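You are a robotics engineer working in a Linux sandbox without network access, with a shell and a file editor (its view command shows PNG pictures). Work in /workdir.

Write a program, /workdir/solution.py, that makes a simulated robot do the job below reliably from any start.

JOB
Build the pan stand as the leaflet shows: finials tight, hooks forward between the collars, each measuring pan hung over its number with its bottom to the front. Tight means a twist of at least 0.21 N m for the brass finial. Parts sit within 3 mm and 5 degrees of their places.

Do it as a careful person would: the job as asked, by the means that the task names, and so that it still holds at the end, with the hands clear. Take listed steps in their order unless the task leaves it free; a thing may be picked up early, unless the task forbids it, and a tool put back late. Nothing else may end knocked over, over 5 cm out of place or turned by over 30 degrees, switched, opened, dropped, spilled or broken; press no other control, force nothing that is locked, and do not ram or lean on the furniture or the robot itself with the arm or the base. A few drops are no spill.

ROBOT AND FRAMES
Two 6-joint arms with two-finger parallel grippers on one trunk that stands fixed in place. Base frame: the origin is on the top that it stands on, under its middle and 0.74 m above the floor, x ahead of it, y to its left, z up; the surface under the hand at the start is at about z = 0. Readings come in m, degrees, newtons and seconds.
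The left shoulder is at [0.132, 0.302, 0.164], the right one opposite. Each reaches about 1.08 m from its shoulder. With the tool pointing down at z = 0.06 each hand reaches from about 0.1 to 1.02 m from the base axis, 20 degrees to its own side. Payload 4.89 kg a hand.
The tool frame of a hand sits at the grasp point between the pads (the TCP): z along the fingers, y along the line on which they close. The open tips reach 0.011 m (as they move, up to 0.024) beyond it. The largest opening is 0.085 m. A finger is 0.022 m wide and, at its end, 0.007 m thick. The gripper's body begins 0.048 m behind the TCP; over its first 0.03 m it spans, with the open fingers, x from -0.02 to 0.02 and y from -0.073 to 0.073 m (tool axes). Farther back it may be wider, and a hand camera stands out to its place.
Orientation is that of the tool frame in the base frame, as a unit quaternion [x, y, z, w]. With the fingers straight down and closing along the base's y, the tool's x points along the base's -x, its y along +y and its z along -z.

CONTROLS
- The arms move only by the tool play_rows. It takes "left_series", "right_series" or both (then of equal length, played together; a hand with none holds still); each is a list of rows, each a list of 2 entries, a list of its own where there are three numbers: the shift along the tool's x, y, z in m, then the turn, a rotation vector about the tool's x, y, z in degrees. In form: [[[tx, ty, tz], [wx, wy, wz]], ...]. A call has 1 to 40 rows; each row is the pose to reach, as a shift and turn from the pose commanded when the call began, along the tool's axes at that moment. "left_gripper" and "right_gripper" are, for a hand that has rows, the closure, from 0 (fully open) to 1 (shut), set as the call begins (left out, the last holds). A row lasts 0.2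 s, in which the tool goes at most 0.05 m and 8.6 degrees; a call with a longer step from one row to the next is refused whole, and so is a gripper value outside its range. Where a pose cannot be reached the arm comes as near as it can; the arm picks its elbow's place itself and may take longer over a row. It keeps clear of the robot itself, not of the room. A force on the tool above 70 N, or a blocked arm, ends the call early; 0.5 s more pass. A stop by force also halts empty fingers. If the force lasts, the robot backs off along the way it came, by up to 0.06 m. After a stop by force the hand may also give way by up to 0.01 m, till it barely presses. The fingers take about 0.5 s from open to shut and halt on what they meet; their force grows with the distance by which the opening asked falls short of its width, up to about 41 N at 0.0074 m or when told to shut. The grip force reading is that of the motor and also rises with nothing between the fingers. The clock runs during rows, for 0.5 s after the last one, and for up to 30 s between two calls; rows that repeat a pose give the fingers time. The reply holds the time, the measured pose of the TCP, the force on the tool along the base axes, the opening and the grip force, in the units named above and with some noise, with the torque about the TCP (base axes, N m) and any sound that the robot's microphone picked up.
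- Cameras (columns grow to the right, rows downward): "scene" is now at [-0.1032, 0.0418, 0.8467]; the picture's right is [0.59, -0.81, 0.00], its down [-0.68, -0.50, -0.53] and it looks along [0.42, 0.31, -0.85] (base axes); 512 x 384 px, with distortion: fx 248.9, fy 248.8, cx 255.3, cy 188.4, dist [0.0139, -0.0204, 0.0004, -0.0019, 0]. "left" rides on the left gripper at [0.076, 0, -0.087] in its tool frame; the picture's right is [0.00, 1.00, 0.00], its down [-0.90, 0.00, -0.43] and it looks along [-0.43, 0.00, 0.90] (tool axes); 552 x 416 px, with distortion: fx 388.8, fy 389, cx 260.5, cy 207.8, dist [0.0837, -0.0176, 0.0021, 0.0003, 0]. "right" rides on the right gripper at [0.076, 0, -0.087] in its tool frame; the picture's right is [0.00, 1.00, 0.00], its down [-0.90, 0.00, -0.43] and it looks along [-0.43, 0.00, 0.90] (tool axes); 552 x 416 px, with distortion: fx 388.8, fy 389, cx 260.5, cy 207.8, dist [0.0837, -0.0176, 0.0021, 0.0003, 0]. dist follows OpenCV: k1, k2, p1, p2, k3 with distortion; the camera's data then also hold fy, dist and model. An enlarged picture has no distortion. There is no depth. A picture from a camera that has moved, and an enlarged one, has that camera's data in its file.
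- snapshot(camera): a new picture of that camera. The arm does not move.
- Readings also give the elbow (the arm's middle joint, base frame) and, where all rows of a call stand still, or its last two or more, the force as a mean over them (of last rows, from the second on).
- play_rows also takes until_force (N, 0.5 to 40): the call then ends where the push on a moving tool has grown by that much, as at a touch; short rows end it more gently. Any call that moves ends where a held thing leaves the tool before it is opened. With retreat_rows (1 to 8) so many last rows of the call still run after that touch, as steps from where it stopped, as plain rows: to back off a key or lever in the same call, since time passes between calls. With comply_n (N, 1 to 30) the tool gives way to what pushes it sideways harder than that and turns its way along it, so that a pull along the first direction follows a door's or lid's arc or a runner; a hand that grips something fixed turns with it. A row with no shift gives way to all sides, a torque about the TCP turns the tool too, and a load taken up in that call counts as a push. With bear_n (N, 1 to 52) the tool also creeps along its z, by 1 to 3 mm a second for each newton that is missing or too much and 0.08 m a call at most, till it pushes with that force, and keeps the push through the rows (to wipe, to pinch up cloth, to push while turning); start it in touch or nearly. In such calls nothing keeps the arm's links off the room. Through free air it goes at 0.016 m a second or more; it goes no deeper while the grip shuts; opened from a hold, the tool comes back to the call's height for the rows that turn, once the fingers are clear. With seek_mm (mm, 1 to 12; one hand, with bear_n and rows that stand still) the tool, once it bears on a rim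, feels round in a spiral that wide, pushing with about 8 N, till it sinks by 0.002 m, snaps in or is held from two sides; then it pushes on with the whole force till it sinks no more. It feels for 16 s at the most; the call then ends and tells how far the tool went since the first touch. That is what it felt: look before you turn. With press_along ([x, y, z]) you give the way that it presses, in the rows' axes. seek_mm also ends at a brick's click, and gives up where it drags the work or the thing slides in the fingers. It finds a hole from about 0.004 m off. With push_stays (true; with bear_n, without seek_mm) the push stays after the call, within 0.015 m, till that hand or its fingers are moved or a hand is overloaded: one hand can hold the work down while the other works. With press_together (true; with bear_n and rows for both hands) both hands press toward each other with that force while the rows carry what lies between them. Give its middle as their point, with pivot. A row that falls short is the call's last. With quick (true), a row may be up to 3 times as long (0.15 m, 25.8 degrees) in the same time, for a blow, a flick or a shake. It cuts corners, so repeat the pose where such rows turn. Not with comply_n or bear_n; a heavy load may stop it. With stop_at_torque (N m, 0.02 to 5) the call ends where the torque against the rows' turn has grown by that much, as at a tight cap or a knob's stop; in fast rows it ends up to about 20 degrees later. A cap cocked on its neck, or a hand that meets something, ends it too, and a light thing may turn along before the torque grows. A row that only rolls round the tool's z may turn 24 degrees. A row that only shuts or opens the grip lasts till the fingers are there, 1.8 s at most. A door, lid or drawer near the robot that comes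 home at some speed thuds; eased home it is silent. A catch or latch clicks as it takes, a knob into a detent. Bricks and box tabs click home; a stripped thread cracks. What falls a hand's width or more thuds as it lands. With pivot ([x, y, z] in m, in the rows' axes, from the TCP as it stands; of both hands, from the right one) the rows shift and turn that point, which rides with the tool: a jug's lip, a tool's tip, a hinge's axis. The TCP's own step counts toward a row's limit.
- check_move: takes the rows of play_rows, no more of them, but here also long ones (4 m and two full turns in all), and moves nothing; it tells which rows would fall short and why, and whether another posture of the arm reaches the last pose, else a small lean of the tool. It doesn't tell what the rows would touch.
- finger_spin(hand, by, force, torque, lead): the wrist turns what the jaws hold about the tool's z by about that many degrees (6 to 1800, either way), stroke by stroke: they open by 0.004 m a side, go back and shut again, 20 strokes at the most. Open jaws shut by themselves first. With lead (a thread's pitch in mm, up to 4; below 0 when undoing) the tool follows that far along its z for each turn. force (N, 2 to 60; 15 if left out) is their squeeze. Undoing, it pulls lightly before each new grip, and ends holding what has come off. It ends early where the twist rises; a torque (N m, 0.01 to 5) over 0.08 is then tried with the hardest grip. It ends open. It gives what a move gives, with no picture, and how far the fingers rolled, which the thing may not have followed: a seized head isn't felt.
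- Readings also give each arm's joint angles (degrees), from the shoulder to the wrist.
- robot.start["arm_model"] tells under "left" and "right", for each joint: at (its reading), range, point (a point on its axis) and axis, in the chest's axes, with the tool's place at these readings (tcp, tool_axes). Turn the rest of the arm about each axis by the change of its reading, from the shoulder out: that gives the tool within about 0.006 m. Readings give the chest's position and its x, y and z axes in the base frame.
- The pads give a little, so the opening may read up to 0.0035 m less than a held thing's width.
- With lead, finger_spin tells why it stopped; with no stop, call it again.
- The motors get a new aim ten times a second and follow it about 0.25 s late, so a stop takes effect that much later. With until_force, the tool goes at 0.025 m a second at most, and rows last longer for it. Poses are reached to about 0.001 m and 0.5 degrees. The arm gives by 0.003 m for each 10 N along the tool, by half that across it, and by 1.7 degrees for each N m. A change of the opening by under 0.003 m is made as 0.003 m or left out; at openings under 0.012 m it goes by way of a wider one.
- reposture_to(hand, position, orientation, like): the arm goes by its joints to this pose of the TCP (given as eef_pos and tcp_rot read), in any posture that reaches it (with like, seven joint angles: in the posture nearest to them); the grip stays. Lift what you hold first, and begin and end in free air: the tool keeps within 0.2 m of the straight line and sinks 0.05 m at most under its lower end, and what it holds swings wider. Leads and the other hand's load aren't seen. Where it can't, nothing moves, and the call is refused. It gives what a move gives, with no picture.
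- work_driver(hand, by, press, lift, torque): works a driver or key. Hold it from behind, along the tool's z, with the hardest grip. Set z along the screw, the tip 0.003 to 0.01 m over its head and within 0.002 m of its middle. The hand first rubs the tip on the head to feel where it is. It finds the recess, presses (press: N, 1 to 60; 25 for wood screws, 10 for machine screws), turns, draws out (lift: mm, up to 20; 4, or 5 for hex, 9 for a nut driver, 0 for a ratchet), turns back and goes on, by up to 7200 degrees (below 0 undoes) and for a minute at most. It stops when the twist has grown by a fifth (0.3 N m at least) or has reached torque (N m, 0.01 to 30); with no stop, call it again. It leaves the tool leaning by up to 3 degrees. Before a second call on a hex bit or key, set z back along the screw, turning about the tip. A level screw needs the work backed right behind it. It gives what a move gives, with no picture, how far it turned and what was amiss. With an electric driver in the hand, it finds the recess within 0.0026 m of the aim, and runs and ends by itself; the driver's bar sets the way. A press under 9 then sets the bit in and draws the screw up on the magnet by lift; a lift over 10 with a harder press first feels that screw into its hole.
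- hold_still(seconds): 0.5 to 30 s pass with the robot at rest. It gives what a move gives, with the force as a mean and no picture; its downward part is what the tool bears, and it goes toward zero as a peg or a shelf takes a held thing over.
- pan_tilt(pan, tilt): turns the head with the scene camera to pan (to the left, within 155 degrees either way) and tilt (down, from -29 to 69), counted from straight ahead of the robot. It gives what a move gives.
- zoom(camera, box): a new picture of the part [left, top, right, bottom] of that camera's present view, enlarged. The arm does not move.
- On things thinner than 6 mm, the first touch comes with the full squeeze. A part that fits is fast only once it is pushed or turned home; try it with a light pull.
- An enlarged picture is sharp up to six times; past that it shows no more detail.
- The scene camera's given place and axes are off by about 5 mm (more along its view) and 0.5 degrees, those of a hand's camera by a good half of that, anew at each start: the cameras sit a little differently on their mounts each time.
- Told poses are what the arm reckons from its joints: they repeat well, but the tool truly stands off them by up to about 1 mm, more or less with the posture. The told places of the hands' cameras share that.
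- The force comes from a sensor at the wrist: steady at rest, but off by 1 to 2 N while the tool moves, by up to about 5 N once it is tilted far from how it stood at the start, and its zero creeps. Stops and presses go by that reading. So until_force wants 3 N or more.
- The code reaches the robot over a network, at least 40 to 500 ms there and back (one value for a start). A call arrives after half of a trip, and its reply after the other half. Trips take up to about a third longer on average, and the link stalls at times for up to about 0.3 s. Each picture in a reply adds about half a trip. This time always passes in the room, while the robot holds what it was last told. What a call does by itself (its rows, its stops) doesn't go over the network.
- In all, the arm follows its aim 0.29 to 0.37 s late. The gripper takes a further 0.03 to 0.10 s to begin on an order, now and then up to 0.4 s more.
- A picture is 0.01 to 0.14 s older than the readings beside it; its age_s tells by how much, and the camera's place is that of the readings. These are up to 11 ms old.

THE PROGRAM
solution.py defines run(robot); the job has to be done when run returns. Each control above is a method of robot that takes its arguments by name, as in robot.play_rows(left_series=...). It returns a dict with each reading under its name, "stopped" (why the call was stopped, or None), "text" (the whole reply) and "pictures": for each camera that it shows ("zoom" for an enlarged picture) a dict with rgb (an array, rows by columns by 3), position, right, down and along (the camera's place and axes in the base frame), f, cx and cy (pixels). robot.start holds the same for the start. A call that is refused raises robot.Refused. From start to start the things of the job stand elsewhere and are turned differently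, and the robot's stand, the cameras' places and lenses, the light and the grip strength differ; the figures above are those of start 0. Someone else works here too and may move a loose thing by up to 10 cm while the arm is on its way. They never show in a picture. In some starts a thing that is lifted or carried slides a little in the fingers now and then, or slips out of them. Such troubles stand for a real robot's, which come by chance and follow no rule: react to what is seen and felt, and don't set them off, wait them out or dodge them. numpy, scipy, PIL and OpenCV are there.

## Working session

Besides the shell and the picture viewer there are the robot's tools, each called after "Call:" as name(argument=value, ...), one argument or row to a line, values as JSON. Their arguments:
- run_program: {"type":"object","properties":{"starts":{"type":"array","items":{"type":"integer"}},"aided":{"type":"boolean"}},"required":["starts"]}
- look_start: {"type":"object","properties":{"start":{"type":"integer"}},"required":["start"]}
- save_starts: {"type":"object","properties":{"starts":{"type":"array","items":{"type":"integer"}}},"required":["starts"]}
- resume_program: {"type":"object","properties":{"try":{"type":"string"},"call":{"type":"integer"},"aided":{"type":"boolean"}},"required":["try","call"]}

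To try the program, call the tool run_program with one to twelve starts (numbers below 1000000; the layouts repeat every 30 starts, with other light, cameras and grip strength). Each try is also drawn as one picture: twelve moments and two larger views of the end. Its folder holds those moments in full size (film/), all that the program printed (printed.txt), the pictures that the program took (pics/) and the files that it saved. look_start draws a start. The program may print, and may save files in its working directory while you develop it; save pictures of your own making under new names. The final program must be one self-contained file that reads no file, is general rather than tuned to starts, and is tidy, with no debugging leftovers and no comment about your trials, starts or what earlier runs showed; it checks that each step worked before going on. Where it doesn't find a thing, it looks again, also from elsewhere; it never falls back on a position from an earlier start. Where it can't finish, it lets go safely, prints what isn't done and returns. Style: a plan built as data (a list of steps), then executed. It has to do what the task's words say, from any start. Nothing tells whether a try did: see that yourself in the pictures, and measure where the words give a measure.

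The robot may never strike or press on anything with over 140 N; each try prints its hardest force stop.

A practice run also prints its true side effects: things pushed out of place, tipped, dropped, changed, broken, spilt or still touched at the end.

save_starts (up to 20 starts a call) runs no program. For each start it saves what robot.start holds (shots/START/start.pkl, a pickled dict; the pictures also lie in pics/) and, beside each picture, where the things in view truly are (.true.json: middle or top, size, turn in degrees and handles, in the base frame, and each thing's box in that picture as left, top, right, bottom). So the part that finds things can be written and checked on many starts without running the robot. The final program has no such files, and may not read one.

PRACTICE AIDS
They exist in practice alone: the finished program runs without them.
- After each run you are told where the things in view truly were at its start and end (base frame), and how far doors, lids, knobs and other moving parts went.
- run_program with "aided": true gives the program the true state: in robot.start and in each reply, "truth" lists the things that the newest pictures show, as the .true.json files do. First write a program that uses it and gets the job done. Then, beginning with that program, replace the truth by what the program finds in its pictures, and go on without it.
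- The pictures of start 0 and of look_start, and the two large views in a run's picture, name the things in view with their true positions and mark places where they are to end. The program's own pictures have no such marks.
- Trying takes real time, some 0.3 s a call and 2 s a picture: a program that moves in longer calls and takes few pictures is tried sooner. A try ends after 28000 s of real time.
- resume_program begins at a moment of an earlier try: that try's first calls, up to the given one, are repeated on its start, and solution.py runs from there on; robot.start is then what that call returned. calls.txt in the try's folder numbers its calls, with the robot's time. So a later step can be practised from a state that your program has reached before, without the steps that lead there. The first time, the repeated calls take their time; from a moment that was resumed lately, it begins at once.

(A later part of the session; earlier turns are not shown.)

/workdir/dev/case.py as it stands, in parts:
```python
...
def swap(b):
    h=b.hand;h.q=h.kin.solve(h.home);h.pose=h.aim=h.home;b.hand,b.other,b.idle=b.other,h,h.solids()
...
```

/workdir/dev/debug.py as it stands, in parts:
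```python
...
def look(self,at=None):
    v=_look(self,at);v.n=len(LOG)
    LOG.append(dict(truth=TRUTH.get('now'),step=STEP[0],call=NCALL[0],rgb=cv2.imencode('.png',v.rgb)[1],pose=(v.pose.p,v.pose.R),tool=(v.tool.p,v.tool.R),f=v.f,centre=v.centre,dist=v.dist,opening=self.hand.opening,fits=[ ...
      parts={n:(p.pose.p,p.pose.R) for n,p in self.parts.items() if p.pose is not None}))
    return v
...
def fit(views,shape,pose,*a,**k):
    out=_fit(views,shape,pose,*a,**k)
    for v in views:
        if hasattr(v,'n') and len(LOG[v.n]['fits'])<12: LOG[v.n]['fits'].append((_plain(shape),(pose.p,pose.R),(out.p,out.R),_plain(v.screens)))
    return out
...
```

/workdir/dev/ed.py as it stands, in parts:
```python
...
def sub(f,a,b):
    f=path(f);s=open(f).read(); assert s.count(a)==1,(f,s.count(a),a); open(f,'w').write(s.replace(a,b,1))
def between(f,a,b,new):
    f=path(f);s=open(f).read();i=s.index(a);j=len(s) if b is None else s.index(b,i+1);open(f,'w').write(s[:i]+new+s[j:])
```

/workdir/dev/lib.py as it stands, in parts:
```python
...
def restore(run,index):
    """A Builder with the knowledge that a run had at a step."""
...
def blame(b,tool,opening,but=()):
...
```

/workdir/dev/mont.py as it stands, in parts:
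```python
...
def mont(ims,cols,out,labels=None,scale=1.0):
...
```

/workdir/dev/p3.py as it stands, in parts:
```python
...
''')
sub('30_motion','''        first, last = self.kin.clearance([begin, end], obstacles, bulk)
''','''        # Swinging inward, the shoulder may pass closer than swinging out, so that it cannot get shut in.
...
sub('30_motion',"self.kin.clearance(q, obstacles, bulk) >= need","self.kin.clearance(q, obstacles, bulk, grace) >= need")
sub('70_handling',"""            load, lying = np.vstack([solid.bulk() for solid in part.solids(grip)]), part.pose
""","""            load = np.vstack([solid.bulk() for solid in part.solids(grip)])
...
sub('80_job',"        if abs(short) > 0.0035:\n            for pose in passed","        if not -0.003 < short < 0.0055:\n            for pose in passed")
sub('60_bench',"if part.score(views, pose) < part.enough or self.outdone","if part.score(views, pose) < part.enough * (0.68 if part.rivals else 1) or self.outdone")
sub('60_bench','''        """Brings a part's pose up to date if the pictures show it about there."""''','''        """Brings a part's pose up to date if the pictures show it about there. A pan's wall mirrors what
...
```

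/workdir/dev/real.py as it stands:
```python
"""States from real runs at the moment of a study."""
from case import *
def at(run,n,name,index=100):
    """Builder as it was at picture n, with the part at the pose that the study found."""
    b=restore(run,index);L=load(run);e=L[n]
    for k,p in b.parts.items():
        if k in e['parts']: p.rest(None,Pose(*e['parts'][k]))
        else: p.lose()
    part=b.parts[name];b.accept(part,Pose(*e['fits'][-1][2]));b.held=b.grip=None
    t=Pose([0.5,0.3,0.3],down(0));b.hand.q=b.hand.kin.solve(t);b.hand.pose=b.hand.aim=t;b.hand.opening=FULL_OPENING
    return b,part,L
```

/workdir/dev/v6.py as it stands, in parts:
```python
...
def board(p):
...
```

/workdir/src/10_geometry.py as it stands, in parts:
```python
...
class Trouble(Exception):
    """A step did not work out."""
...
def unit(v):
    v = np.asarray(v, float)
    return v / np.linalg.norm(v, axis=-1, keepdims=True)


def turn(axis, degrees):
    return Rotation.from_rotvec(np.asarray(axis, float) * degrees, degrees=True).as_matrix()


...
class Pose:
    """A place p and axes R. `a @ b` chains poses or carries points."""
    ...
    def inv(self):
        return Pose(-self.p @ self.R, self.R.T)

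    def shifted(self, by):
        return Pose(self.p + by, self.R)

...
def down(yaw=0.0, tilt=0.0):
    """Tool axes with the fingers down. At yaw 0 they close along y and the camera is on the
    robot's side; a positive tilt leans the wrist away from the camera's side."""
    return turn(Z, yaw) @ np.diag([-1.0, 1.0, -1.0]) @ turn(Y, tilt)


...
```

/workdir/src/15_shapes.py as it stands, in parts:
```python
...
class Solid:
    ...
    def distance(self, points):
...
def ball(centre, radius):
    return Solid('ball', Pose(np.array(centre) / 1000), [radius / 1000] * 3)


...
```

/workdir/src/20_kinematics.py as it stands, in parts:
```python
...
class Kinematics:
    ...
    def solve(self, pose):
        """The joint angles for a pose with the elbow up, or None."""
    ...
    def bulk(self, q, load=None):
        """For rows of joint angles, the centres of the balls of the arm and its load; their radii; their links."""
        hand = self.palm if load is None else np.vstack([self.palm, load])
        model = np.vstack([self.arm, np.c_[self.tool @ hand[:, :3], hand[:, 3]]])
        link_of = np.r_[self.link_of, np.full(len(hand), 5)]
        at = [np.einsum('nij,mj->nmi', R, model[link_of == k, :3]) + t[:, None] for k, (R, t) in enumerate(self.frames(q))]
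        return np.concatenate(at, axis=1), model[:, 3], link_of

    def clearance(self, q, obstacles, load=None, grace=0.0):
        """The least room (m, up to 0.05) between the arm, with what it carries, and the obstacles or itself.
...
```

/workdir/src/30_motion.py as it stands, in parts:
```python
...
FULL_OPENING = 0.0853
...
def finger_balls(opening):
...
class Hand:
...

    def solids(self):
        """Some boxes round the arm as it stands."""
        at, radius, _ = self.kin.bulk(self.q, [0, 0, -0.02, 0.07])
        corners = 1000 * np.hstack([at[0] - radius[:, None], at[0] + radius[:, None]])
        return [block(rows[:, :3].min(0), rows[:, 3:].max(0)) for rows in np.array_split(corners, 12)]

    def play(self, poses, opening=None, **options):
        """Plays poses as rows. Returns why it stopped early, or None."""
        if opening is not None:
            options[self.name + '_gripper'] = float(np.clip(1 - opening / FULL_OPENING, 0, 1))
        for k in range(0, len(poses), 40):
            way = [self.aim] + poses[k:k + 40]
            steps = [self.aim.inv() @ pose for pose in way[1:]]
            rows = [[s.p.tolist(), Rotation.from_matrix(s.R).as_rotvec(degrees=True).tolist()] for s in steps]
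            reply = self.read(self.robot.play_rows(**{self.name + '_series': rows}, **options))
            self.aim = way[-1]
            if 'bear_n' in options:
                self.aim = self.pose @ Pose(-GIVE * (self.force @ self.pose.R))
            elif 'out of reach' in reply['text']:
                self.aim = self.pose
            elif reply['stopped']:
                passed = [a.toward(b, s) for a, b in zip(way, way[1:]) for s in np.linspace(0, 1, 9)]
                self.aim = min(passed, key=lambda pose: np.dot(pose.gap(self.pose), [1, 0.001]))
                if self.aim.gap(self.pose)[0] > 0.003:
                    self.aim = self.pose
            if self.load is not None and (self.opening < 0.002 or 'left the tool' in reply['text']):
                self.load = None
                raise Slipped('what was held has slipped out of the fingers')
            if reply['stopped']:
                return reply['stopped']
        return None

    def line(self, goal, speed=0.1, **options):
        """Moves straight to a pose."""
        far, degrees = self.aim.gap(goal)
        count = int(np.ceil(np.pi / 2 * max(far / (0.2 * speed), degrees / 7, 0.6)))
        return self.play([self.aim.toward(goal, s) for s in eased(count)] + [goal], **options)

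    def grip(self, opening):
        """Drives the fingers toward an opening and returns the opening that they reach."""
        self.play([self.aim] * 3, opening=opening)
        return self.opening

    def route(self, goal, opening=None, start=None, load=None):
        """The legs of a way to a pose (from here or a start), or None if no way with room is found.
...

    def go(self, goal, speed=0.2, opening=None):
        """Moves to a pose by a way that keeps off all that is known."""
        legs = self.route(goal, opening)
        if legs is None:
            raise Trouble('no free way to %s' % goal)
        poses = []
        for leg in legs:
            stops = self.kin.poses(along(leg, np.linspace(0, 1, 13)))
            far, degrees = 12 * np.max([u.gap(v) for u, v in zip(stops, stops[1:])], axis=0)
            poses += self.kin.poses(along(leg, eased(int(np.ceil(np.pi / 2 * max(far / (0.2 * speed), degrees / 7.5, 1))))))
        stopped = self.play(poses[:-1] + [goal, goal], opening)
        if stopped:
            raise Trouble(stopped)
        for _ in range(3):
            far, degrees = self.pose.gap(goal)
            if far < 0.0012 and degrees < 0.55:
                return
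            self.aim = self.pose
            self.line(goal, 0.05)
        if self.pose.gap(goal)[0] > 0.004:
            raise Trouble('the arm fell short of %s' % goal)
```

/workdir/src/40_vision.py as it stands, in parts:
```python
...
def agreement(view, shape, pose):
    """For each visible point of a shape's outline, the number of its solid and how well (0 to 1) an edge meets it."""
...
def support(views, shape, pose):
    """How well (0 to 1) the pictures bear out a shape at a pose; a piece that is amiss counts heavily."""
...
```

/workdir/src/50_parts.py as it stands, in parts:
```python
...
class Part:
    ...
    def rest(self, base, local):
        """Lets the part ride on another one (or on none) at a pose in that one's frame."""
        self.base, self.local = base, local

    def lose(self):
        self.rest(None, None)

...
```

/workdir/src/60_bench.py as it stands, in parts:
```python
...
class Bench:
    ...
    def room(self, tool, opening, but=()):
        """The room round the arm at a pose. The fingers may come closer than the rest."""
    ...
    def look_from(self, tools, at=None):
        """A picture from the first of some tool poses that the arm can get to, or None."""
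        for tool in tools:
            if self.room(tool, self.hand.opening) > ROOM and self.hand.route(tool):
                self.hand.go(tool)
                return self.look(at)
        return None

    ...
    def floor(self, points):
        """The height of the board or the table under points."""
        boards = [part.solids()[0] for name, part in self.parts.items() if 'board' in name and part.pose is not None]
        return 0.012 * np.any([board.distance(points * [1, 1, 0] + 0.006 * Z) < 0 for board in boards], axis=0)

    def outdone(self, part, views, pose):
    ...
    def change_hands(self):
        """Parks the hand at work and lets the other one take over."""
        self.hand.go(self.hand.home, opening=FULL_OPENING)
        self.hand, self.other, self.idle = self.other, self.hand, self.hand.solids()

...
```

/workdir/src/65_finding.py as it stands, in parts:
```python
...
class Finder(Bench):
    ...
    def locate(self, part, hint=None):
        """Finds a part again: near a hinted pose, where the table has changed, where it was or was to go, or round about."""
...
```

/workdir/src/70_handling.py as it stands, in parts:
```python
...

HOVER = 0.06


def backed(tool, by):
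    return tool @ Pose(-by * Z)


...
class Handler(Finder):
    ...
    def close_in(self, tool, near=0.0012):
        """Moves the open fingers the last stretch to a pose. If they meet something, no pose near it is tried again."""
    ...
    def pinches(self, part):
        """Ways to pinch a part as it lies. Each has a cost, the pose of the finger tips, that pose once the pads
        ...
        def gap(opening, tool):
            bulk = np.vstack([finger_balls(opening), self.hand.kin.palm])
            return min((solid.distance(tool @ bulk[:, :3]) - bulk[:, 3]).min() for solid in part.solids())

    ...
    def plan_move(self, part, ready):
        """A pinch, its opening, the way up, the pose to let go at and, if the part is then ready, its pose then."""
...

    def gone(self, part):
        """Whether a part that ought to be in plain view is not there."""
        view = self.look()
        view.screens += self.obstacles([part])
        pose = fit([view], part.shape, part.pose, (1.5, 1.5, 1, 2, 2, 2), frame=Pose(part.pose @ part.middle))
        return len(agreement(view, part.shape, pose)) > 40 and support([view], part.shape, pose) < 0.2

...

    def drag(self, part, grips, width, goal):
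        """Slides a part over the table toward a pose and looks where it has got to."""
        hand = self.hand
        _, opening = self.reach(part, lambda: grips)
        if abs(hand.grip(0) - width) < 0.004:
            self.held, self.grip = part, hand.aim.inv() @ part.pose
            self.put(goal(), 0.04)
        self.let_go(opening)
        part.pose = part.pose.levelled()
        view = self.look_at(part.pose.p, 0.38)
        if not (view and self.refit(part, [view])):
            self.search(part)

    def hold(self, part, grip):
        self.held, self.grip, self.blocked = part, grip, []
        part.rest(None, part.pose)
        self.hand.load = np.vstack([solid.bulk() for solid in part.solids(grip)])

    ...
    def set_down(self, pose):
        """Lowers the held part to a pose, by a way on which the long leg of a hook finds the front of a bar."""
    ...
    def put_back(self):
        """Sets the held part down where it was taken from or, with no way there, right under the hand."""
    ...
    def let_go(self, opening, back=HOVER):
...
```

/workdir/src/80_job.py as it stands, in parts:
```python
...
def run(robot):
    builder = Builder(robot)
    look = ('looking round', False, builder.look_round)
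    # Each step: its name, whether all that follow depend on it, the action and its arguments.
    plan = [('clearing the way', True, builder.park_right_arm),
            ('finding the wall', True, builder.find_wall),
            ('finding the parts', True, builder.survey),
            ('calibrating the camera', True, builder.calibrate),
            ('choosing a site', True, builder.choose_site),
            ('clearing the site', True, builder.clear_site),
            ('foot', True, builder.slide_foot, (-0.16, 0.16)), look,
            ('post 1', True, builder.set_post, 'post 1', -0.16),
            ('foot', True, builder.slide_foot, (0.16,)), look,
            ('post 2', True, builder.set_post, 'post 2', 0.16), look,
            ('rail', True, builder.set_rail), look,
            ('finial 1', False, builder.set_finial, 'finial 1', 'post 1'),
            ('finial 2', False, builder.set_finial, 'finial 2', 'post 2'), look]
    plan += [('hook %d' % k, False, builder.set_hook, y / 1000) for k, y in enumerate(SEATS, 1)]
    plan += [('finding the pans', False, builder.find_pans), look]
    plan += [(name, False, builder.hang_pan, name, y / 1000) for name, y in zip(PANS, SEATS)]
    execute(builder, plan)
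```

```bash
cd /workdir/dev; cat ../src/10_geometry.py | sed -n 20,105p; sed -n '166,185p' ../runs/041_start176/notes.txt | cut -c1-330; python3 - <<'E'
from lib import *
from PIL import Image
ims=[np.array(Image.open('/workdir/runs/041_start176/film/'+f).convert('RGB')) for f in ('06_597s.png','07_896s.png','08_1190s.png')]
print(ims[0].shape)
mont(ims,3,'/workdir/pics/a.png')
E
```

```text
def unit(v):
    v = np.asarray(v, float)
    return v / np.linalg.norm(v, axis=-1, keepdims=True)


def turn(axis, degrees):
    return Rotation.from_rotvec(np.asarray(axis, float) * degrees, degrees=True).as_matrix()


def onto(a, b):
    """The least turn that brings one direction onto another."""
    return Rotation.align_vectors([b], [a])[0].as_matrix()


def angle(a, b):
    return float(np.degrees(np.arccos(np.clip(unit(a) @ unit(b), -1, 1))))


def wrap(degrees, period=360):
    return (degrees + period / 2) % period - period / 2


class Pose:
    """A place p and axes R. `a @ b` chains poses or carries points."""

    def __init__(self, p=(0, 0, 0), R=None):
        self.p = np.array(p, float)
        self.R = np.eye(3) if R is None else np.array(R, float)

    def __matmul__(self, other):
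        if isinstance(other, Pose):
            return Pose(self @ other.p, self.R @ other.R)
        return np.asarray(other, float) @ self.R.T + self.p

    def inv(self):
        return Pose(-self.p @ self.R, self.R.T)

    def shifted(self, by):
        return Pose(self.p + by, self.R)

    def turned(self, axis, degrees, about=None):
        about = self.p if about is None else about
        R = turn(axis, degrees)
        return Pose(about + R @ (self.p - about), R @ self.R)

    def nudged(self, by):
        """Shifted by by[:3] (mm) and turned by by[3:] (degrees), both in its own axes."""
        return self @ Pose(np.asarray(by[:3]) / 1000, turn(by[3:], 1))

    def toward(self, other, share):
        step = Rotation.from_matrix(self.R.T @ other.R).as_rotvec(degrees=True)
        return Pose(self.p + share * (other.p - self.p), self.R @ turn(step, share))

    def levelled(self, z=0.0):
        return flat([*self.p[:2], z], self.yaw)

    def gap(self, other):
        """Distance (m) and turn (degrees) to another pose."""
        return (float(np.linalg.norm(other.p - self.p)),
                float(np.degrees(Rotation.from_matrix(self.R.T @ other.R).magnitude())))

    @property
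    def yaw(self):
        """The heading, read from the y axis so that a roll about it does not matter."""
        return float(np.degrees(np.arctan2(-self.R[0, 1], self.R[1, 1])))

    def __repr__(self):
        turns = Rotation.from_matrix(self.R).as_euler('ZYX', degrees=True)
        return '%s mm %s deg' % (np.round(self.p * 1000, 1), np.round(turns, 2))


def flat(p, yaw=0.0):
    return Pose(p, turn(Z, yaw))


def down(yaw=0.0, tilt=0.0):
    """Tool axes with the fingers down. At yaw 0 they close along y and the camera is on the
    robot's side; a positive tilt leans the wrist away from the camera's side."""
    return turn(Z, yaw) @ np.diag([-1.0, 1.0, -1.0]) @ turn(Y, tilt)


def balls(a, b, radius):
    """A rod from a to b as rows of x, y, z, radius."""
    count = int(np.linalg.norm(np.subtract(b, a)) / (0.7 * radius)) + 2
    return np.c_[np.linspace(a, b, count), np.full(count, radius)]
   SLIP hook 4 hand [359.7 367.7 265.1] mm [ 88.19 -28.1  179.53] deg part [360.  373.5 249.5] mm [-2.03 -0.41  0.1 ] deg from [363.6 173.7  75. ] mm [-6.04 -0.27  0.34] deg
== 18 hook 1 #391 t=1048
   refit foot [124, 125, 126, 127, 128, 129] 0.71  [-0.2 -0.1  0. ] mm [0.05 0.   0.  ] deg
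   refit hook board [124, 125, 126, 127, 128, 129] 0.68  [ 0.8 -0.2 -0.1] mm [ 0.   -0.12 -0.11] deg
   refit pan board [124, 125, 126, 127, 128, 129] 0.86  [ 0.5 -0.1  0.3] mm [-0.07 -0.08  0.04] deg
   refit rail board [124, 125, 126, 127, 128, 129] 0.85  [ 0.4 -0.2  1.1] mm [-0.1   0.09  0.1 ] deg
   refit 25 ml pan [124, 125, 126, 127, 128, 129] 0.58  [-0.8 -0.1  0. ] mm [-0.29  0.    0.  ] deg
   refit 40 ml pan [124, 125, 126, 127, 128, 129] 0.72  [-0.2 -0.2  0. ] mm [0.03 0.   0.  ] deg
   refit 60 ml pan [124, 125, 126, 127, 128, 129] 0.71  [-0.4 -0.1  0. ] mm [0.08 0.   0.  ] deg
   refit 80 ml pan [124, 125, 126, 127, 128, 129] 0.71  [-0.2 -0.2  0. ] mm [-0.07  0.    0.  ] deg
   change [0.1575 0.4042 0.02  ] 54.2
   change [0.3494 0.1801 0.02  ] 5.6
   change [0.3715 0.6344 0.02  ] 1.2
   change [0.1804 0.6852 0.02  ] 0.8
   changes 124 
   #408 play_rows | left hand out of reach, approached as far as the arm can: row 21 (row 21: the arm would meet the robot's body; short by 0.007 m and 1.0 degrees)
   #409 play_rows | left hand out of reach, approached as far as the arm can: row 1 (row 1: the arm would meet the robot's body; short by 0.005 m and 1.0 degrees)
   #410 play_rows | left hand out of reach, approached as far as the arm can: row 1 (row 1: the arm would meet the robot's body; short by 0.005 m and 1.0 degrees)
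   #411 play_rows | left hand out of reach, approached as far as the arm can: row 1 (row 1: the arm would meet the robot's body; short by 0.005 m and 1.0 degrees)
hook 1: the arm fell short of [154.5 344.9  80.4] mm [137.34 -36.76 147.28] deg
(400, 640, 3)
```

View /workdir/pics/a.png

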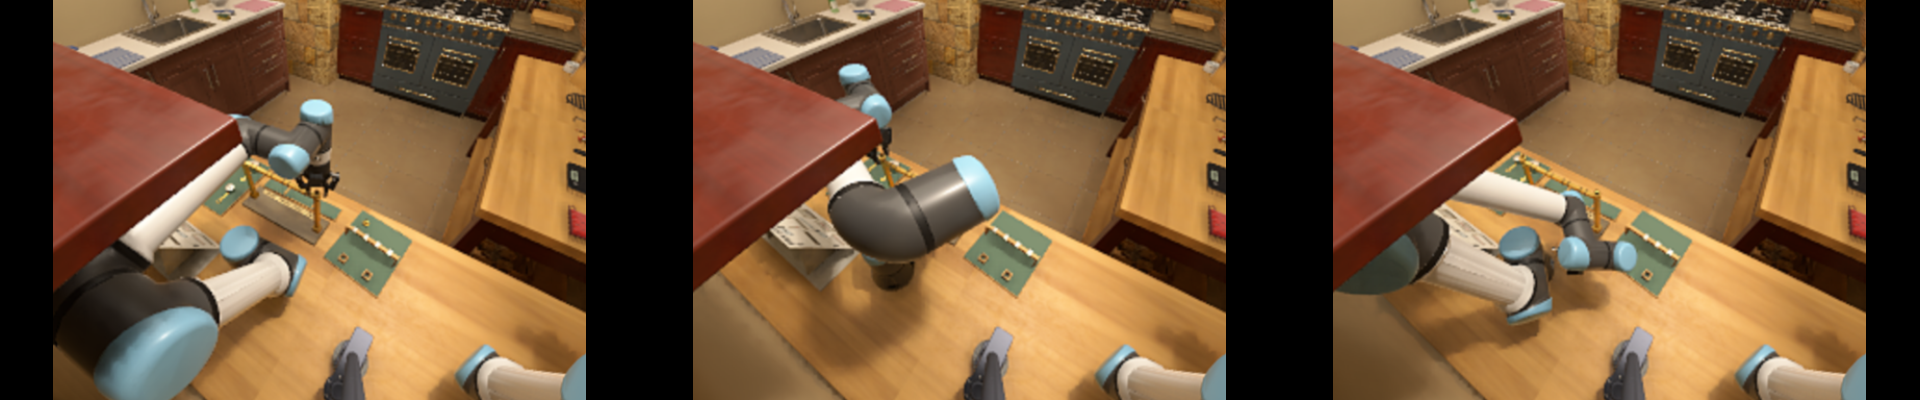

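```bash
cd /workdir/dev; python3 - <<'E'
from real import *
b=restore('041_start176',102)
T=Pose([0.1545,0.3449,0.0804],Rotation.from_euler('ZYX',[137.34,-36.76,147.28],degrees=True).as_matrix())
k=b.hand.kin;q=k.solve(T);print(q,k.clearance(q,[],finger_balls(0.085)))
at_,r,l=k.bulk(q,finger_balls(0.085));at_=at_[0]
D=np.linalg.norm(at_[:,None]-at_[None],axis=2)-r[:,None]-r
for a in range(6):
    for c in range(a+2,6): 
        M=D[l==a][:,l==c];i,j=np.unravel_index(M.argmin(),M.shape);print(a,c,round(M.min()*1000),at_[l==a][i],at_[l==c][j],r[l==c][j])
print(b.foot.pose,b.wall)
hook=b.parts['hook 4'];b.held=b.grip=None
t=Pose([0.5,0.3,0.3],down(0));b.hand.q=b.hand.kin.solve(t);b.hand.pose=b.hand.aim=t;b.hand.opening=FULL_OPENING
for who in range(2):
  for yaw in range(0,360,90):
    R=turn(Z,yaw)@turn(X,90);P=Pose([0.156,0.398,0.007],R)@Pose(-hook.middle);hook.rest(None,P)
    t0=time.time();p=b.plan_move(hook,lambda pose:False);print(b.hand.name,yaw,p and (p[0],p[0].R[:,2]),round(time.time()-t0))
  swap(b)
E
```

```text
[ 39.821 -18.269 151.102  97.598 124.389  -2.756] [0.013]
0 2 62 [0.06  0.42  0.184] [0.174 0.316 0.301] 0.066
0 3 81 [0.06  0.42  0.184] [0.172 0.314 0.301] 0.047
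0 4 99 [0.06  0.42  0.184] [0.155 0.233 0.183] 0.045
0 5 23 [0.06  0.42  0.184] [0.101 0.313 0.191] 0.026
1 3 93 [-0.052  0.334  0.257] [0.092 0.218 0.301] 0.047
1 4 79 [-0.052  0.334  0.257] [0.077 0.231 0.316] 0.046
1 5 13 [0.023 0.376 0.164] [0.101 0.313 0.191] 0.026
2 4 15 [0.174 0.316 0.301] [0.097 0.215 0.298] 0.046
2 5 27 [0.174 0.316 0.301] [0.114 0.32  0.198] 0.026
3 5 41 [0.152 0.29  0.301] [0.114 0.32  0.198] 0.026
[310.6 470.2   0. ] mm [0.57 0.   0.  ] deg -0.28799999999999987
left 0 None 4
left 90 None 3
left 180 None 2
left 270 None 3
right 0 None 2
right 90 None 2
right 180 None 2
right 270 None 2
```

```bash
cd /workdir; sed -n 1,117p src/15_shapes.py | grep -n "def \|^class" ; sed -n 8,45p src/15_shapes.py; cat dev/ed.py; sed -n 1,200p dev/dry.py | cut -c1-240
```

```text
5:def stroke(corners, step):
15:def hoop(centre, radius, step, u=X, v=Y):
20:def slab_span(start, way, half):
27:def round_span(start, way, radius):
36:class Solid:
39:    def __init__(self, kind, pose, half, drawn=True):
42:    def edges(self, eye, step):
65:    def hides(self, points, eye):
77:    def distance(self, points):
86:    def bulk(self):
93:    def placed(self, pose):
97:def block(low, high, drawn=True):
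103:def rod(a, b, radius, axis=Z, drawn=True):
110:def ball(centre, radius):
114:def outline(shape, eye, step):
    for a, b in zip(corners, corners[1:]):
        a, b = np.asarray(a, float), np.asarray(b, float)
        count = int(np.clip(np.linalg.norm(b - a) / step, 1, 200))
        rows.append(np.c_[a + np.outer((np.arange(count) + 0.5) / count, b - a), np.tile(unit(b - a), (count, 1))])
    return np.vstack(rows)


def hoop(centre, radius, step, u=X, v=Y):
    a = np.linspace(0, 2 * np.pi, int(np.clip(2 * np.pi * radius / step, 8, 90)), endpoint=False)[:, None]
    return np.c_[centre + radius * (np.cos(a) * u + np.sin(a) * v), np.cos(a) * v - np.sin(a) * u]


def slab_span(start, way, half):
    """From where to where rays run between the planes at -half and +half."""
    way = np.where(np.abs(way) < 1e-12, 1e-12, way)
    a, b = (-half - start) / way, (half - start) / way
    return np.minimum(a, b), np.maximum(a, b)


def round_span(start, way, radius):
    """From where to where rays run within a radius of the origin."""
    aa = np.maximum((way ** 2).sum(1), 1e-18)
    middle = -(start * way).sum(1) / aa
    inside = radius ** 2 - ((start + middle[:, None] * way) ** 2).sum(1)
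    half = np.where(inside > 0, np.sqrt(np.abs(inside) / aa), -1)
    return middle - half, middle + half


class Solid:
    """A box, rod (round its z) or ball in a part's frame. Flat ones are marks that hide nothing."""

    def __init__(self, kind, pose, half, drawn=True):
        self.kind, self.pose, self.half, self.drawn = kind, pose, np.array(half, float), drawn

    def edges(self, eye, step):
        (a, b, h), eye = self.half, self.pose.inv() @ eye
        levels = {-h, h}
        if self.kind == 'box':
import os
def path(f): return '/workdir/'+f if '/' in f else '/workdir/src/%s.py'%f
def sub(f,a,b):
    f=path(f);s=open(f).read(); assert s.count(a)==1,(f,s.count(a),a); open(f,'w').write(s.replace(a,b,1))
def between(f,a,b,new):
    f=path(f);s=open(f).read();i=s.index(a);j=len(s) if b is None else s.index(b,i+1);open(f,'w').write(s[:i]+new+s[j:])
"""Runs the plan without vision or physics on a layout, to test the motion planning."""
from layouts import *
import io,contextlib,lib
G=vars(lib)
def truth(s):
    T=layout(s);hb=tp(T['hook board'][0]) if 'hook board' in T else flat(np.mean([t['centre'] for t in T['square brass post']],0)*[1,1,0]+[0.1,0,0])
    foot=tp(T['limestone foot'][0]) if 'limestone foot' in T else flat(hb.p+[-0.1,0.34,0])
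    r=T['collared brass rail'][0];rail=tp(r).shifted(r['centre'][2]*Z)
    if s in(5,17,23,28): rail=rail@Pose(R=turn(Y,-90))
    rb=tp(T['rail board'][0]) if 'rail board' in T else (rail.levelled() if rail.p[2]>0.02 else flat(foot.p+[0.19,0,0]))
    pb=tp(T['pan board'][0]) if 'pan board' in T else flat([hb.p[0]-0.008,foot.p[1]+0.335,0])
    P={'foot':foot,'hook board':hb,'rail':rail,'rail board':rb,'pan board':pb}
    for k,t in enumerate(sorted(T['brass finial'],key=lambda t:t['centre'][1]),1): P['finial %d'%k]=flat([*t['centre'][:2],0.012])
    for n,(x,y) in zip(PANS,((-0.045,-0.05),(0.113,0.05),(-0.045,0.05),(0.113,-0.05))): P[n]=pb@flat([x,y,0.012+PANS[n][1]/1000],180)
    return P
class Dummy:
    def __init__(s,tool): s.tool=tool;s.screens=[];s.pose=tool@CAMERA;s.twin=None
class Dry:
    Refused=RuntimeError
    def __init__(s,start): s.start=start;s.r={k:v for k,v in start.items() if k.startswith(('left','right'))};s.r.update(text='',stopped=None);s.rows=0;s.worst=(1,'');s.step='';s.width=0.028
    def set(s,hand,P):
        q=hand.kin.solve(P);a=np.zeros(7);n=hand.name
        if q is None: s.worst=(-1,s.step+' unreachable');q=hand.q
        a[JOINTS]=q;s.r.update({n+'_eef_pos':P.p,n+'_tcp_rot':Rotation.from_matrix(P.R).as_quat(),n+'_joint angles':a});return q
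    def play_rows(s,**k):
        hand=s.b.hand if s.b.hand.name+'_series' in k else s.b.other;rows,g=k[hand.name+'_series'],k.get(hand.name+'_gripper')
        qs=[s.set(hand,hand.aim@Pose(p,turn(w,1))) for p,w in rows];s.rows+=len(qs)+3
        if s.b.held and hand.load is not None:
            ps=[p@s.b.grip@s.b.held.middle for p in hand.kin.poses(qs)];k=s.b.held.name[:4].replace('ml','').strip('0123456789 ') or 'pan'
            s.edge[k]=min(s.edge.get(k,1),s.b.wall+0.81-max(p[0] for p in ps))
            for p in ps: s.high.setdefault(k,[]).append(p[2]>0.12)
        if np.abs(np.diff([hand.q]+qs,axis=0)).max()>30: s.worst=(-2,s.step+' jump')
        c=hand.kin.clearance(qs[::2],s.b.obstacles())
        if c.min()<s.worst[0] and hand is s.b.hand:
            import traceback
            s.worst=(c.min(),s.step+('' if c.min()>0.007 else ' '+'/'.join(f.name for f in traceback.extract_stack()[-5:-2])+' '+blame(s.b,hand.kin.poses(qs[::2][c.argmin()])[0],0.05)))
        if g is not None: s.r[hand.name+'_opening']=s.width if g==1 else (1-g)*FULL_OPENING
        return dict(s.r)
    def finger_spin(s,**k): s.set(s.b.hand,s.b.hand.pose.shifted(-0.006*Z));return dict(s.r,stopped='twist',text='twist')
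def patch(P,robot):
    G['fit']=lambda views,shape,guess,*a,**k:guess
    G['support']=lambda views,shape,pose:0.9 if shape is not HOLES or abs(pose.R[:,2]@robot.b.rail.pose.R[:,2])>0.7 else 0.1
    Bench.look=lambda b,at=None:Dummy(b.hand.pose)
    def spot(b,part,*a,**k):
        if part.pose is None: part.pose=P[part.name]
        return True
    Bench.spot=spot;Handler.gone=lambda b,part:False;robot.edge={};robot.high={}
    def wall(b):
        robot.b=b;b.wall=P['hook board'].p[0]-0.612;b.fixtures.append(block([-900,-2000,0],[b.wall*1000,2000,2000]))
    Bench.find_wall=wall
    def lower(b,pose,force=8): b.put(pose);return 0.0
    Handler.lower=lower
    def locate(b,part,hint=None):
        part.rest(None,robot.last[part.name]);robot.log.append(('locate',0))
    Finder.locate=locate;robot.last={}
    if not hasattr(Handler,'_let_go'): Handler._let_go=Handler.let_go;Handler._plan_move=Handler.plan_move
    def let_go(b,*a,**k):
        part=b.held;Handler._let_go(b,*a,**k)
        if part: robot.last[part.name]=part.pose
    Handler.let_go=let_go
    def plan_move(b,part,ready):
        r=Handler._plan_move(b,part,ready)
        if r: robot.width=r[2];robot.moves.append(b.hand.name[0].upper()+part.name+(WHY[0] if os.environ.get('W') else ''))
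        return r
    Handler.plan_move=plan_move;robot.moves=[]
    if not hasattr(Handler,'_reach'): Handler._reach=Handler.reach
    def reach(b,part,*a,**k):
        robot.width=0.066 if 'board' in part.name else {'foot':.028,'post':.016,'rail':.014,'fini':.028,'hook':.019}.get(part.name[:4]) or PANS[part.name][0]/500
        c=Handler._reach(b,part,*a,**k);robot.log.append((part.name,round(angle(b.hand.pose.R[:,2],-Z))));return c
    Handler.reach=reach
_choose=Handler.choose;WHY=['']
def choose(b,part,grips,goals=(),but=(),pose=None):
    c=_choose(b,part,grips,goals,but,pose)
    if c is None and VERBOSE and pose is None:
        def room(g,o): return min([b.room(part.pose@g,o,[part]),b.room(backed(part.pose@g,HOVER),o)]+[b.room(x@g,o,[part,*but]) for x in goals])
        g,o=max(grips,key=lambda go:room(*go))
        WHY[0]='%s at %s wall %.3f tool %s: '%(part.name,part.pose.p,b.wall,(part.pose@g).R[:,2])+' | '.join([blame(b,part.pose@g,o,[part]),blame(b,backed(part.pose@g,HOVER),o)]+[blame(b,x@g,o,[part,*but]) for x in goals])+(' foot %s'%b.foo
    return c
Handler.choose=choose;VERBOSE=os.environ.get('V')
def dry(s,hook=None):
    P=truth(s);robot=Dry(pickle.load(open('/workdir/shots/%d/start.pkl'%s,'rb')));robot.log=[];patch(P,robot);fails=[]
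    def execute(b,plan):
        robot.b=b
        for name,need,step,*a in plan:
            robot.step=name;t=time.time()
            try:
                if hook: hook(b,name,P)
                step(*a)
                if name[:4]=='look' and len(b.before)<6: fails.append('views %d'%len(b.before))
            except Trouble as e:
                fails.append('%s: %s'%(name,e) if not VERBOSE else '' if fails and 'pan' in name and 'hook' in ''.join(fails) else '\n    %s: %s'%(name,WHY[0] if 'no room' in str(e) or 'no place' in str(e) else e))
                if b.held: b.held.pose=Pose([5,5,5]);b.held=b.grip=b.hand.load=None
                if not name.startswith(('hook','fin')) and 'pan' not in name: break
            if time.time()-t>25: fails.append('%s slow %.0f'%(name,time.time()-t))
    G['execute']=execute
    with contextlib.redirect_stdout(io.StringIO()): G['run'](robot)
    return robot,fails,P
if __name__=='__main__':
    for s in map(int,sys.argv[1:]):
        t=time.time();r,fails,P=dry(s);b=r.b
        print(s,'%.0fs rows %d'%(time.time()-t,r.rows),'worst %.0f %s'%(r.worst[0]*1000,r.worst[1]),'move',np.round((b.foot.pose.p-P['foot'].p)[:2]*1000),'%.0f'%b.foot.pose.yaw,'takes',len(r.log),r.moves,'board',np.round(b.parts['rail board
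```

```bash
cd /workdir/dev; cp -r ../src src_bak7; python3 - <<'E'
from ed import *
# floor includes the foot
sub('60_bench','''        """The height of the board or the table under points."""
        boards = [part.solids()[0] for name, part in self.parts.items() if 'board' in name and part.pose is not None]
        return 0.012 * np.any([board.distance(points * [1, 1, 0] + 0.006 * Z) < 0 for board in boards], axis=0)
''','''        """The height of the foot, the board or the table under points."""
        slabs = [part.solids()[0] for part in self.parts.values() if not part.lies and part.pose is not None]
        return np.max([(slab.pose.p[2] + slab.half[2]) * (slab.distance(points * [1, 1, 0] + 0.006 * Z) < 0) for slab in slabs], axis=0)
''')
sub('60_bench','''                self.hand.go(tool)
                return self.look(at)''','''                self.hand.go(tool, within=0.03)
                return self.look(at)''')
sub('30_motion','def go(self, goal, speed=0.2, opening=None):','def go(self, goal, speed=0.2, opening=None, within=0.004):')
sub('30_motion','if self.pose.gap(goal)[0] > 0.004:','if self.pose.gap(goal)[0] > within:')
between('30_motion','    def solids(self):','    def play(','''    def solids(self):
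        """Some balls round the arm as it stands."""
        at, radius, _ = self.kin.bulk(self.q, [0, 0, -0.02, 0.07])
        return [ball(1000 * centre, 1000 * size + 4) for centre, size in zip(at[0], radius) if size > 0.025]

''')
between('70_handling','    def gone(self, part):','    def drag(','''    def openness(self, part, point):
        """How many of some grips round a point on the table have room."""
        tip = Pose([*point[:2], self.floor(point) + 0.012])
        leans = [np.eye(3)] + [turn(axis, 30) for axis in (X, Y, -X, -Y)]
        return sum(self.room(backed(tip @ Pose(R=lean @ down(yaw)), 0.022), 0.045, [part]) > 0.01
                   for lean in leans for yaw in (0, 60, -60))

    def plan_sweep(self, part):
        """The two ends of a stroke with the finger tips that slides a part to where there is more room, or None."""
        centre, obstacles, skin = part.pose @ part.pinches[0].mean(0), self.obstacles([part]), part.pose @ part.skin
        floor, fingers = self.floor(centre), finger_balls(FORK)
        skin[:, 2] = np.maximum(skin[:, 2], floor + 0.005)
        tight = min(min(solid.distance(skin).min() for solid in obstacles), 0) - 0.002
        strokes = []
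        for heading in range(0, 360, 15):
            way = turn(Z, heading) @ X
            for step in range(1, 21):
                end = centre + 0.01 * step * way
                if self.floor(end) != floor or not 0.1 < end[0] < self.wall + 0.75 \\
                        or min(solid.distance(skin + end - centre).min() for solid in obstacles) < tight:
                    break
                if step in (2, 4, 6, 9, 12, 16, 20):
                    strokes.append((self.openness(part, end) - 0.2 * step, heading, 0.01 * step))

        @functools.lru_cache(None)
        def starts(heading):
            """Where the finger tips can come down behind the part."""
            way, found = turn(Z, heading) @ X, []
            leans = [np.eye(3)] + [turn(turn(Z, side) @ Y, lean) for lean in (20, 35, 50, 62) for side in range(0, 360, 30)]
            for yaw, lean in itertools.product((0, 180, 90, -90), leans):
                tool = Pose(R=lean @ down(heading + yaw))
                tips = tool @ fingers[:, :3]
                tips = tips[np.argsort(tips[:, 2])[:6]]
                tool = tool.shifted([*(centre - tips.mean(0))[:2], floor + 0.0065 - tips[0, 2]])
                for back in np.arange(0.008, 0.06, 0.003):
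                    approach = [backed(tool.shifted(-back * way), by) for by in (0, 0.015, 0.03, HOVER)]
                    centres = np.array([pose @ fingers[:, :3] for pose in approach])
                    if min((solid.distance(centres) - fingers[:, 3]).min() for solid in part.solids()) > 0.002:
                        found += approach[:1] * all(self.room(pose, FORK, [part]) > 0.011 for pose in approach)
                        break
            return found

        here = self.openness(part, centre)
        for merit, heading, far in sorted(strokes, reverse=True):
            for start in starts(heading) if merit > here - 0.5 else ():
                stops = [start.shifted(turn(Z, heading) @ X * gone) for gone in np.linspace(far + 0.003, 0, 6, endpoint=False)]
                if all(self.room(stop, FORK, [part]) > 0.011 for stop in stops + [backed(stops[0], HOVER)]) \\
                        and self.hand.route(backed(start, HOVER), FORK):
                    return start, stops[0]
        return None

    def gone(self, part):
        """Whether a part that ought to be in plain view is not there."""
        view = self.look()
        view.screens += self.obstacles([part])
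        pose = fit([view], part.shape, part.pose, (1.5, 1.5, 1, 2, 2, 2), frame=Pose(part.pose @ part.middle))
        return len(agreement(view, part.shape, pose)) > 40 and support([view], part.shape, pose) < 0.2

    def approach(self, part, tool, opening):
        """Brings the fingers to a pose by a part that lies anyhow, and tells whether that worked."""
        hand = self.hand
        hand.go(backed(tool, HOVER), opening=opening, within=0.03)
        if hand.pose.gap(backed(tool, HOVER))[0] > 0.002:
            self.blocked.append((tool, 0.012))
        elif hand.name == 'left' and self.gone(part):
            self.blocked.append((tool, 0.0012))
        else:
            return self.close_in(tool, 0.006)
        return False

    def move(self, part, tool, grip, width, opening, lift, pose, place):
        """Carries out a planned move, and returns the pose to look for the part at unless it is known."""
        hand = self.hand
        print('   move', hand.name, part.name, part.pose, 'tool', tool, 'to', pose, 'tool', pose @ grip.inv(), width, place)
        part.origin, part.likely = part.pose, [part.pose, pose]
        if not self.approach(part, tool, opening):
            return part.pose
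        if hand.grip(0) < 0.5 * width:
            self.blocked.append((tool, 0.006))
            self.let_go(opening)
            return part.pose
        self.hold(part, grip)
        hand.line(tool.shifted(0.008 * Z), 0.04)
        hand.line(lift, 0.04)
        hand.go(pose.shifted(0.035 * Z) @ grip.inv(), 0.12)
        self.set_down(pose)
        self.let_go(opening)
        part.pose = place or pose
        return None if place else pose

    def sweep(self, part, start, end):
        """Carries out a planned stroke, and returns the pose to look for the part at."""
        hand = self.hand
        print('   sweep', hand.name, part.name, part.pose, 'tool', start, 'by', end.p - start.p)
        part.origin, part.likely = part.pose, [part.pose]
        if self.approach(part, start, FORK):
            hand.line(end, 0.025, until_force=6)
            part.pose = part.pose.shifted(hand.pose.p - start.p)
            hand.line(hand.aim.shifted(0.003 * unit(start.p - end.p)))
            self.let_go(FORK)
            self.blocked.append((start, 0.006))
        return part.pose

    def plan_rescue(self, part, ready):
        """What the hand at work can do to get a part out of where it lies: a move, else a stroke, else None."""
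        for planner, action in ((lambda: self.plan_move(part, ready), self.move), (lambda: self.plan_sweep(part), self.sweep)):
            plan = planner()
            if plan:
                return lambda: action(part, *plan)
        return None

    def fetch(self, part):
        """Lets the other hand bring a part into the open."""
        self.change_hands()
        try:
            rescue = self.plan_rescue(part, lambda pose: False)
            if rescue is None:
                raise Trouble('there is no room to take the %s' % part.name)
            return rescue()
        finally:
            if self.hand.load is not None:
                self.put_back()
            self.change_hands()

    def rearrange(self, part, ready):
        """Picks a part up any way and sets it down in the open, turned as far as one move can toward how it is needed."""
        rescue = self.plan_rescue(part, ready)
        hint = rescue() if rescue else self.fetch(part)
        if hint is not None:
            self.locate(part, hint)

''')
sub('70_handling','HOVER = 0.06\n','HOVER = 0.06\nFORK = 0.008\n')
E
python3 - <<'E'
from real import *
b,part,L=at('041_start184',92,'finial 1')
for who in range(2):
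    t0=time.time();p=b.plan_sweep(part);print(b.hand.name,p and (p[0],p[0].R[:,2],p[1].p-p[0].p),round(time.time()-t0));swap(b)
b=restore('041_start176',102)
hook=b.parts['hook 4'];b.held=b.grip=None
t=Pose([0.5,0.3,0.3],down(0));b.hand.q=b.hand.kin.solve(t);b.hand.pose=b.hand.aim=t;b.hand.opening=FULL_OPENING
print(len(b.idle))
for who in range(2):
  for yaw in range(0,360,180):
    R=turn(Z,yaw)@turn(X,90);P=Pose([0.156,0.398,0.007],R)@Pose(-hook.middle);hook.rest(None,P)
    t0=time.time();p=b.plan_move(hook,lambda pose:False);print(b.hand.name,yaw,p and (p[0],p[0].R[:,2]),round(time.time()-t0))
    t0=time.time();p=b.plan_sweep(hook);print(b.hand.name,p and (p[0],p[0].R[:,2],p[1].p-p[0].p),round(time.time()-t0))
  swap(b)
E
```

```text
left ([307.4 207.1  28.7] mm [ -88.48    9.85 -162.5 ] deg, array([ 0.296,  0.171, -0.94 ]), array([0.023, 0.   , 0.   ])) 16
right ([307.4 207.1  28.7] mm [ -88.48    9.85 -162.5 ] deg, array([ 0.296,  0.171, -0.94 ]), array([0.023, 0.   , 0.   ])) 17
65
left 0 None 5
left ([171.1 356.7  27.2] mm [ -20.36   22.52 -134.1 ] deg, array([ 0.   ,  0.766, -0.643]), array([-0.02 ,  0.012,  0.   ])) 20
left 180 None 2
left None 30
right 0 None 2
right None 44
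right 180 None 2
right None 46
```

```bash
cd /workdir/dev; python3 - <<'E'
from real import *
b,part,L=at('041_start184',92,'finial 1')
print([b.openness(part,np.array([x,0.21,0])) for x in np.arange(0.2,0.56,0.02)])
b=restore('041_start176',102)
hook=b.parts['hook 4'];b.held=b.grip=None;hook.lose()
print('   ',np.arange(0.1,0.34,0.03))
for y in np.arange(0.1,0.7,0.05): print('%.2f'%y,[b.openness(hook,np.array([x,y,0])) for x in np.arange(0.1,0.34,0.03)])
swap(b)
print(np.c_[[s.pose.p for s in b.idle],[s.half[0] for s in b.idle]][:14])
for y in np.arange(0.1,0.7,0.05): print('%.2f'%y,[b.openness(hook,np.array([x,y,0])) for x in np.arange(0.1,0.34,0.03)])
for lean in (35,50,62,75):
  for side in (-90,-60,-120):
    out=[]
    for yaw in (0,90,180,270):
        T=Pose([0.16,0.43,0.007],turn(turn(Z,side)@Y,lean)@down(yaw))@Pose(-0.024*Z);out.append(blame(b,T,0.008))
    print(lean,side,T.R[:,2],out)
E
```

```text
[5, 5, 5, 4, 1, 0, 0, 0, 0, 0, 0, 0, 0, 0, 0, 2, 5, 6]
    [0.1  0.13 0.16 0.19 0.22 0.25 0.28 0.31 0.34]
0.10 [6, 6, 6, 5, 5, 3, 2, 1, 1]
0.15 [7, 6, 6, 5, 2, 2, 1, 1, 1]
0.20 [3, 3, 5, 5, 4, 2, 1, 0, 1]
0.25 [2, 2, 2, 2, 1, 2, 0, 0, 0]
0.30 [1, 2, 2, 2, 2, 0, 0, 0, 0]
0.35 [0, 0, 0, 0, 2, 0, 0, 0, 0]
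0.40 [0, 0, 0, 0, 0, 0, 0, 0, 1]
0.45 [0, 0, 0, 0, 0, 0, 0, 0, 1]
0.50 [0, 0, 0, 0, 0, 0, 1, 0, 0]
0.55 [0, 0, 0, 0, 0, 0, 0, 0, 0]
0.60 [0, 0, 0, 0, 1, 0, 0, 0, 0]
0.65 [0, 0, 0, 0, 2, 3, 1, 0, 0]
[[0.06  0.42  0.044 0.07 ]
 [0.06  0.42  0.079 0.07 ]
 [0.06  0.42  0.114 0.07 ]
 [0.06  0.42  0.149 0.07 ]
 [0.06  0.42  0.184 0.07 ]
 [0.111 0.392 0.164 0.068]
 [0.139 0.376 0.164 0.068]
 [0.168 0.36  0.164 0.068]
 [0.196 0.344 0.164 0.068]
 [0.181 0.353 0.164 0.054]
 [0.186 0.362 0.195 0.054]
 [0.191 0.371 0.226 0.054]
 [0.195 0.38  0.257 0.054]
 [0.2   0.388 0.288 0.054]]
0.10 [8, 8, 8, 6, 5, 4, 4, 2, 1]
0.15 [8, 6, 6, 5, 2, 2, 2, 2, 1]
0.20 [6, 6, 5, 5, 4, 1, 1, 3, 1]
0.25 [5, 3, 3, 1, 0, 0, 0, 0, 0]
0.30 [1, 1, 1, 0, 0, 0, 0, 1, 0]
0.35 [0, 0, 0, 0, 0, 0, 0, 0, 0]
0.40 [0, 0, 0, 0, 0, 0, 0, 1, 0]
0.45 [0, 0, 0, 0, 0, 0, 0, 0, 0]
0.50 [0, 0, 0, 0, 0, 0, 0, 0, 0]
0.55 [0, 0, 0, 0, 0, 0, 0, 0, 0]
0.60 [0, 0, 0, 0, 0, 0, 0, 0, 0]
0.65 [0, 0, 0, 0, 0, 0, 0, 0, 0]
35 -90 [-0.     0.574 -0.819] ['fix13 -78, fix14 -71', 'fix13 -78, fix14 -71', 'fix13 -78, fix14 -71', 'fix13 -78, fix14 -71']
35 -60 [-0.287  0.497 -0.819] ['fix14 -94, fix13 -65', 'fix14 -94, fix13 -65', 'fix14 -94, fix13 -65', 'fix14 -94, fix13 -65']
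35 -120 [ 0.287  0.497 -0.819] ['fix12 -66, fix11 -62', 'fix12 -66, fix11 -62', 'fix12 -66, fix11 -62', 'fix11 -70, fix12 -66']
50 -90 [-0.     0.766 -0.643] ['fix14 -38, fix13 -34', 'fix14 -38, fix13 -34', 'fix14 -38, fix13 -34', 'fix12 -70, fix13 -61']
50 -60 [-0.383  0.663 -0.643] ['fix14 -51, fix12 -40', 'fix14 -51, fix13 -25', 'fix14 -51, fix13 -25', 'fix14 -51, fix13 -26']
50 -120 [ 0.383  0.663 -0.643] ['fix1 -52, fix6 -37', 'fix1 -52, fix6 -47', 'fix1 -52, fix14 -50', 'fix11 -67, fix9 -59']
62 -90 [-0.     0.883 -0.469] ['hook board -40, fix0 -23', 'hook board -40, fix0 -33', 'hook board -40, fix0 -23', 'fix13 -66, fix12 -59']
62 -60 [-0.441  0.765 -0.469] ['hook board -69, hook 2 -51', 'hook board -69, hook 2 -51', 'hook board -69, hook 2 -51', 'hook board -69, hook 2 -51']
62 -120 [ 0.441  0.765 -0.469] ['fix1 -73, fix7 -36', 'fix1 -73, fix6 -40', 'fix1 -73, fix7 -36', 'fix1 -73, fix8 -56']
75 -90 [-0.     0.966 -0.259] ['fix0 -90, hook board -49', 'fix0 -90, hook board -49', 'fix0 -90, hook board -49', 'unreachable']
75 -60 [-0.483  0.837 -0.259] ['fix0 -79, hook board -55', 'fix0 -79, hook board -55', 'fix0 -79, hook board -55', 'unreachable']
75 -120 [ 0.483  0.837 -0.259] ['fix0 -90, fix1 -80', 'fix0 -90, fix1 -80', 'fix0 -90, fix1 -80', 'fix0 -90, fix1 -80']
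```

```bash
cd /workdir/dev; sed -n 77,117p ../src/15_shapes.py; python3 - <<'E'
from real import *
import cProfile,pstats
b,part,L=at('041_start184',92,'finial 1')
T=Pose([0.45,0.2,0.05],down(0,20))
t=time.time()
for _ in range(100): b.room(T,0.04,[part])
print((time.time()-t)*10,'ms',len(b.obstacles()))
cProfile.run('for _ in range(100): b.room(T,0.04,[part])','/tmp/p');pstats.Stats('/tmp/p').sort_stats('cumtime').print_stats(14)
E
```

```text
    def distance(self, points):
        local = np.abs((points - self.pose.p) @ self.pose.R)
        out = local - self.half
        if self.kind == 'ball':
            return np.linalg.norm(local, axis=-1) - self.half[0]
        if self.kind == 'rod':
            out = np.stack([np.hypot(local[..., 0], local[..., 1]) - self.half[0], out[..., 2]], -1)
        return np.linalg.norm(np.maximum(out, 0), axis=-1) + np.minimum(out.max(-1), 0)

    def bulk(self):
        """Balls that roughly fill the solid."""
        k = self.half.argmax()
        radius = np.delete(self.half, k).max()
        end = np.eye(3)[k] * (self.half[k] - 0.7 * radius) * (self.half[k] > radius)
        return balls(self.pose @ -end, self.pose @ end, 1.2 * radius)

    def placed(self, pose):
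        return Solid(self.kind, pose @ self.pose, self.half, self.drawn)


def block(low, high, drawn=True):
    """A box between two corners, given in mm."""
    low, high = np.array(low) / 1000, np.array(high) / 1000
    return Solid('box', Pose((low + high) / 2), np.abs(high - low) / 2, drawn)


def rod(a, b, radius, axis=Z, drawn=True):
    """A round bar from a to b in mm, or a circle about an axis if they are the same."""
    a, b = np.array(a) / 1000, np.array(b) / 1000
    length = np.linalg.norm(b - a)
    return Solid('rod', Pose((a + b) / 2, onto(Z, b - a if length else axis)), [radius / 1000, radius / 1000, length / 2], drawn)


def ball(centre, radius):
    return Solid('ball', Pose(np.array(centre) / 1000), [radius / 1000] * 3)


def outline(shape, eye, step):
    """The edge points of a shape that an eye in its frame sees: place, direction, number of the solid."""
    rows = np.vstack([np.insert(solid.edges(eye, step), 6, k, axis=1) for k, solid in enumerate(shape) if solid.drawn])
    return rows[~np.any([solid.hides(rows[:, :3], eye) for solid in shape], axis=0)]
6.133911609649658 ms 141
Sun Dec 27 16:17:14 2026    /tmp/p

         714003 function calls (707403 primitive calls) in 0.825 seconds

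   Ordered by: cumulative time
   List reduced from 108 to 14 due to restriction <14>

   ncalls  tottime  percall  cumtime  percall filename:lineno(function)
        1    0.000    0.000    0.825    0.825 {built-in method builtins.exec}
        1    0.002    0.002    0.824    0.824 <string>:1(<module>)
      100    0.002    0.000    0.823    0.008 /workdir/src/60_bench.py:31(room)
    27600    0.228    0.000    0.497    0.000 /workdir/src/15_shapes.py:77(distance)
      100    0.041    0.000    0.320    0.003 /workdir/src/20_kinematics.py:95(clearance)
      200    0.003    0.000    0.317    0.002 {built-in method builtins.min}
    13800    0.020    0.000    0.314    0.000 /workdir/src/60_bench.py:38(<genexpr>)
    81400    0.189    0.000    0.189    0.000 {method 'reduce' of 'numpy.ufunc' objects}
      100    0.002    0.000    0.089    0.001 /workdir/src/30_motion.py:15(finger_balls)
     2200    0.009    0.000    0.083    0.000 /workdir/src/10_geometry.py:102(balls)
    14400    0.005    0.000    0.081    0.000 {method 'max' of 'numpy.ndarray' objects}
      100    0.002    0.000    0.072    0.001 /workdir/src/60_bench.py:27(obstacles)
```

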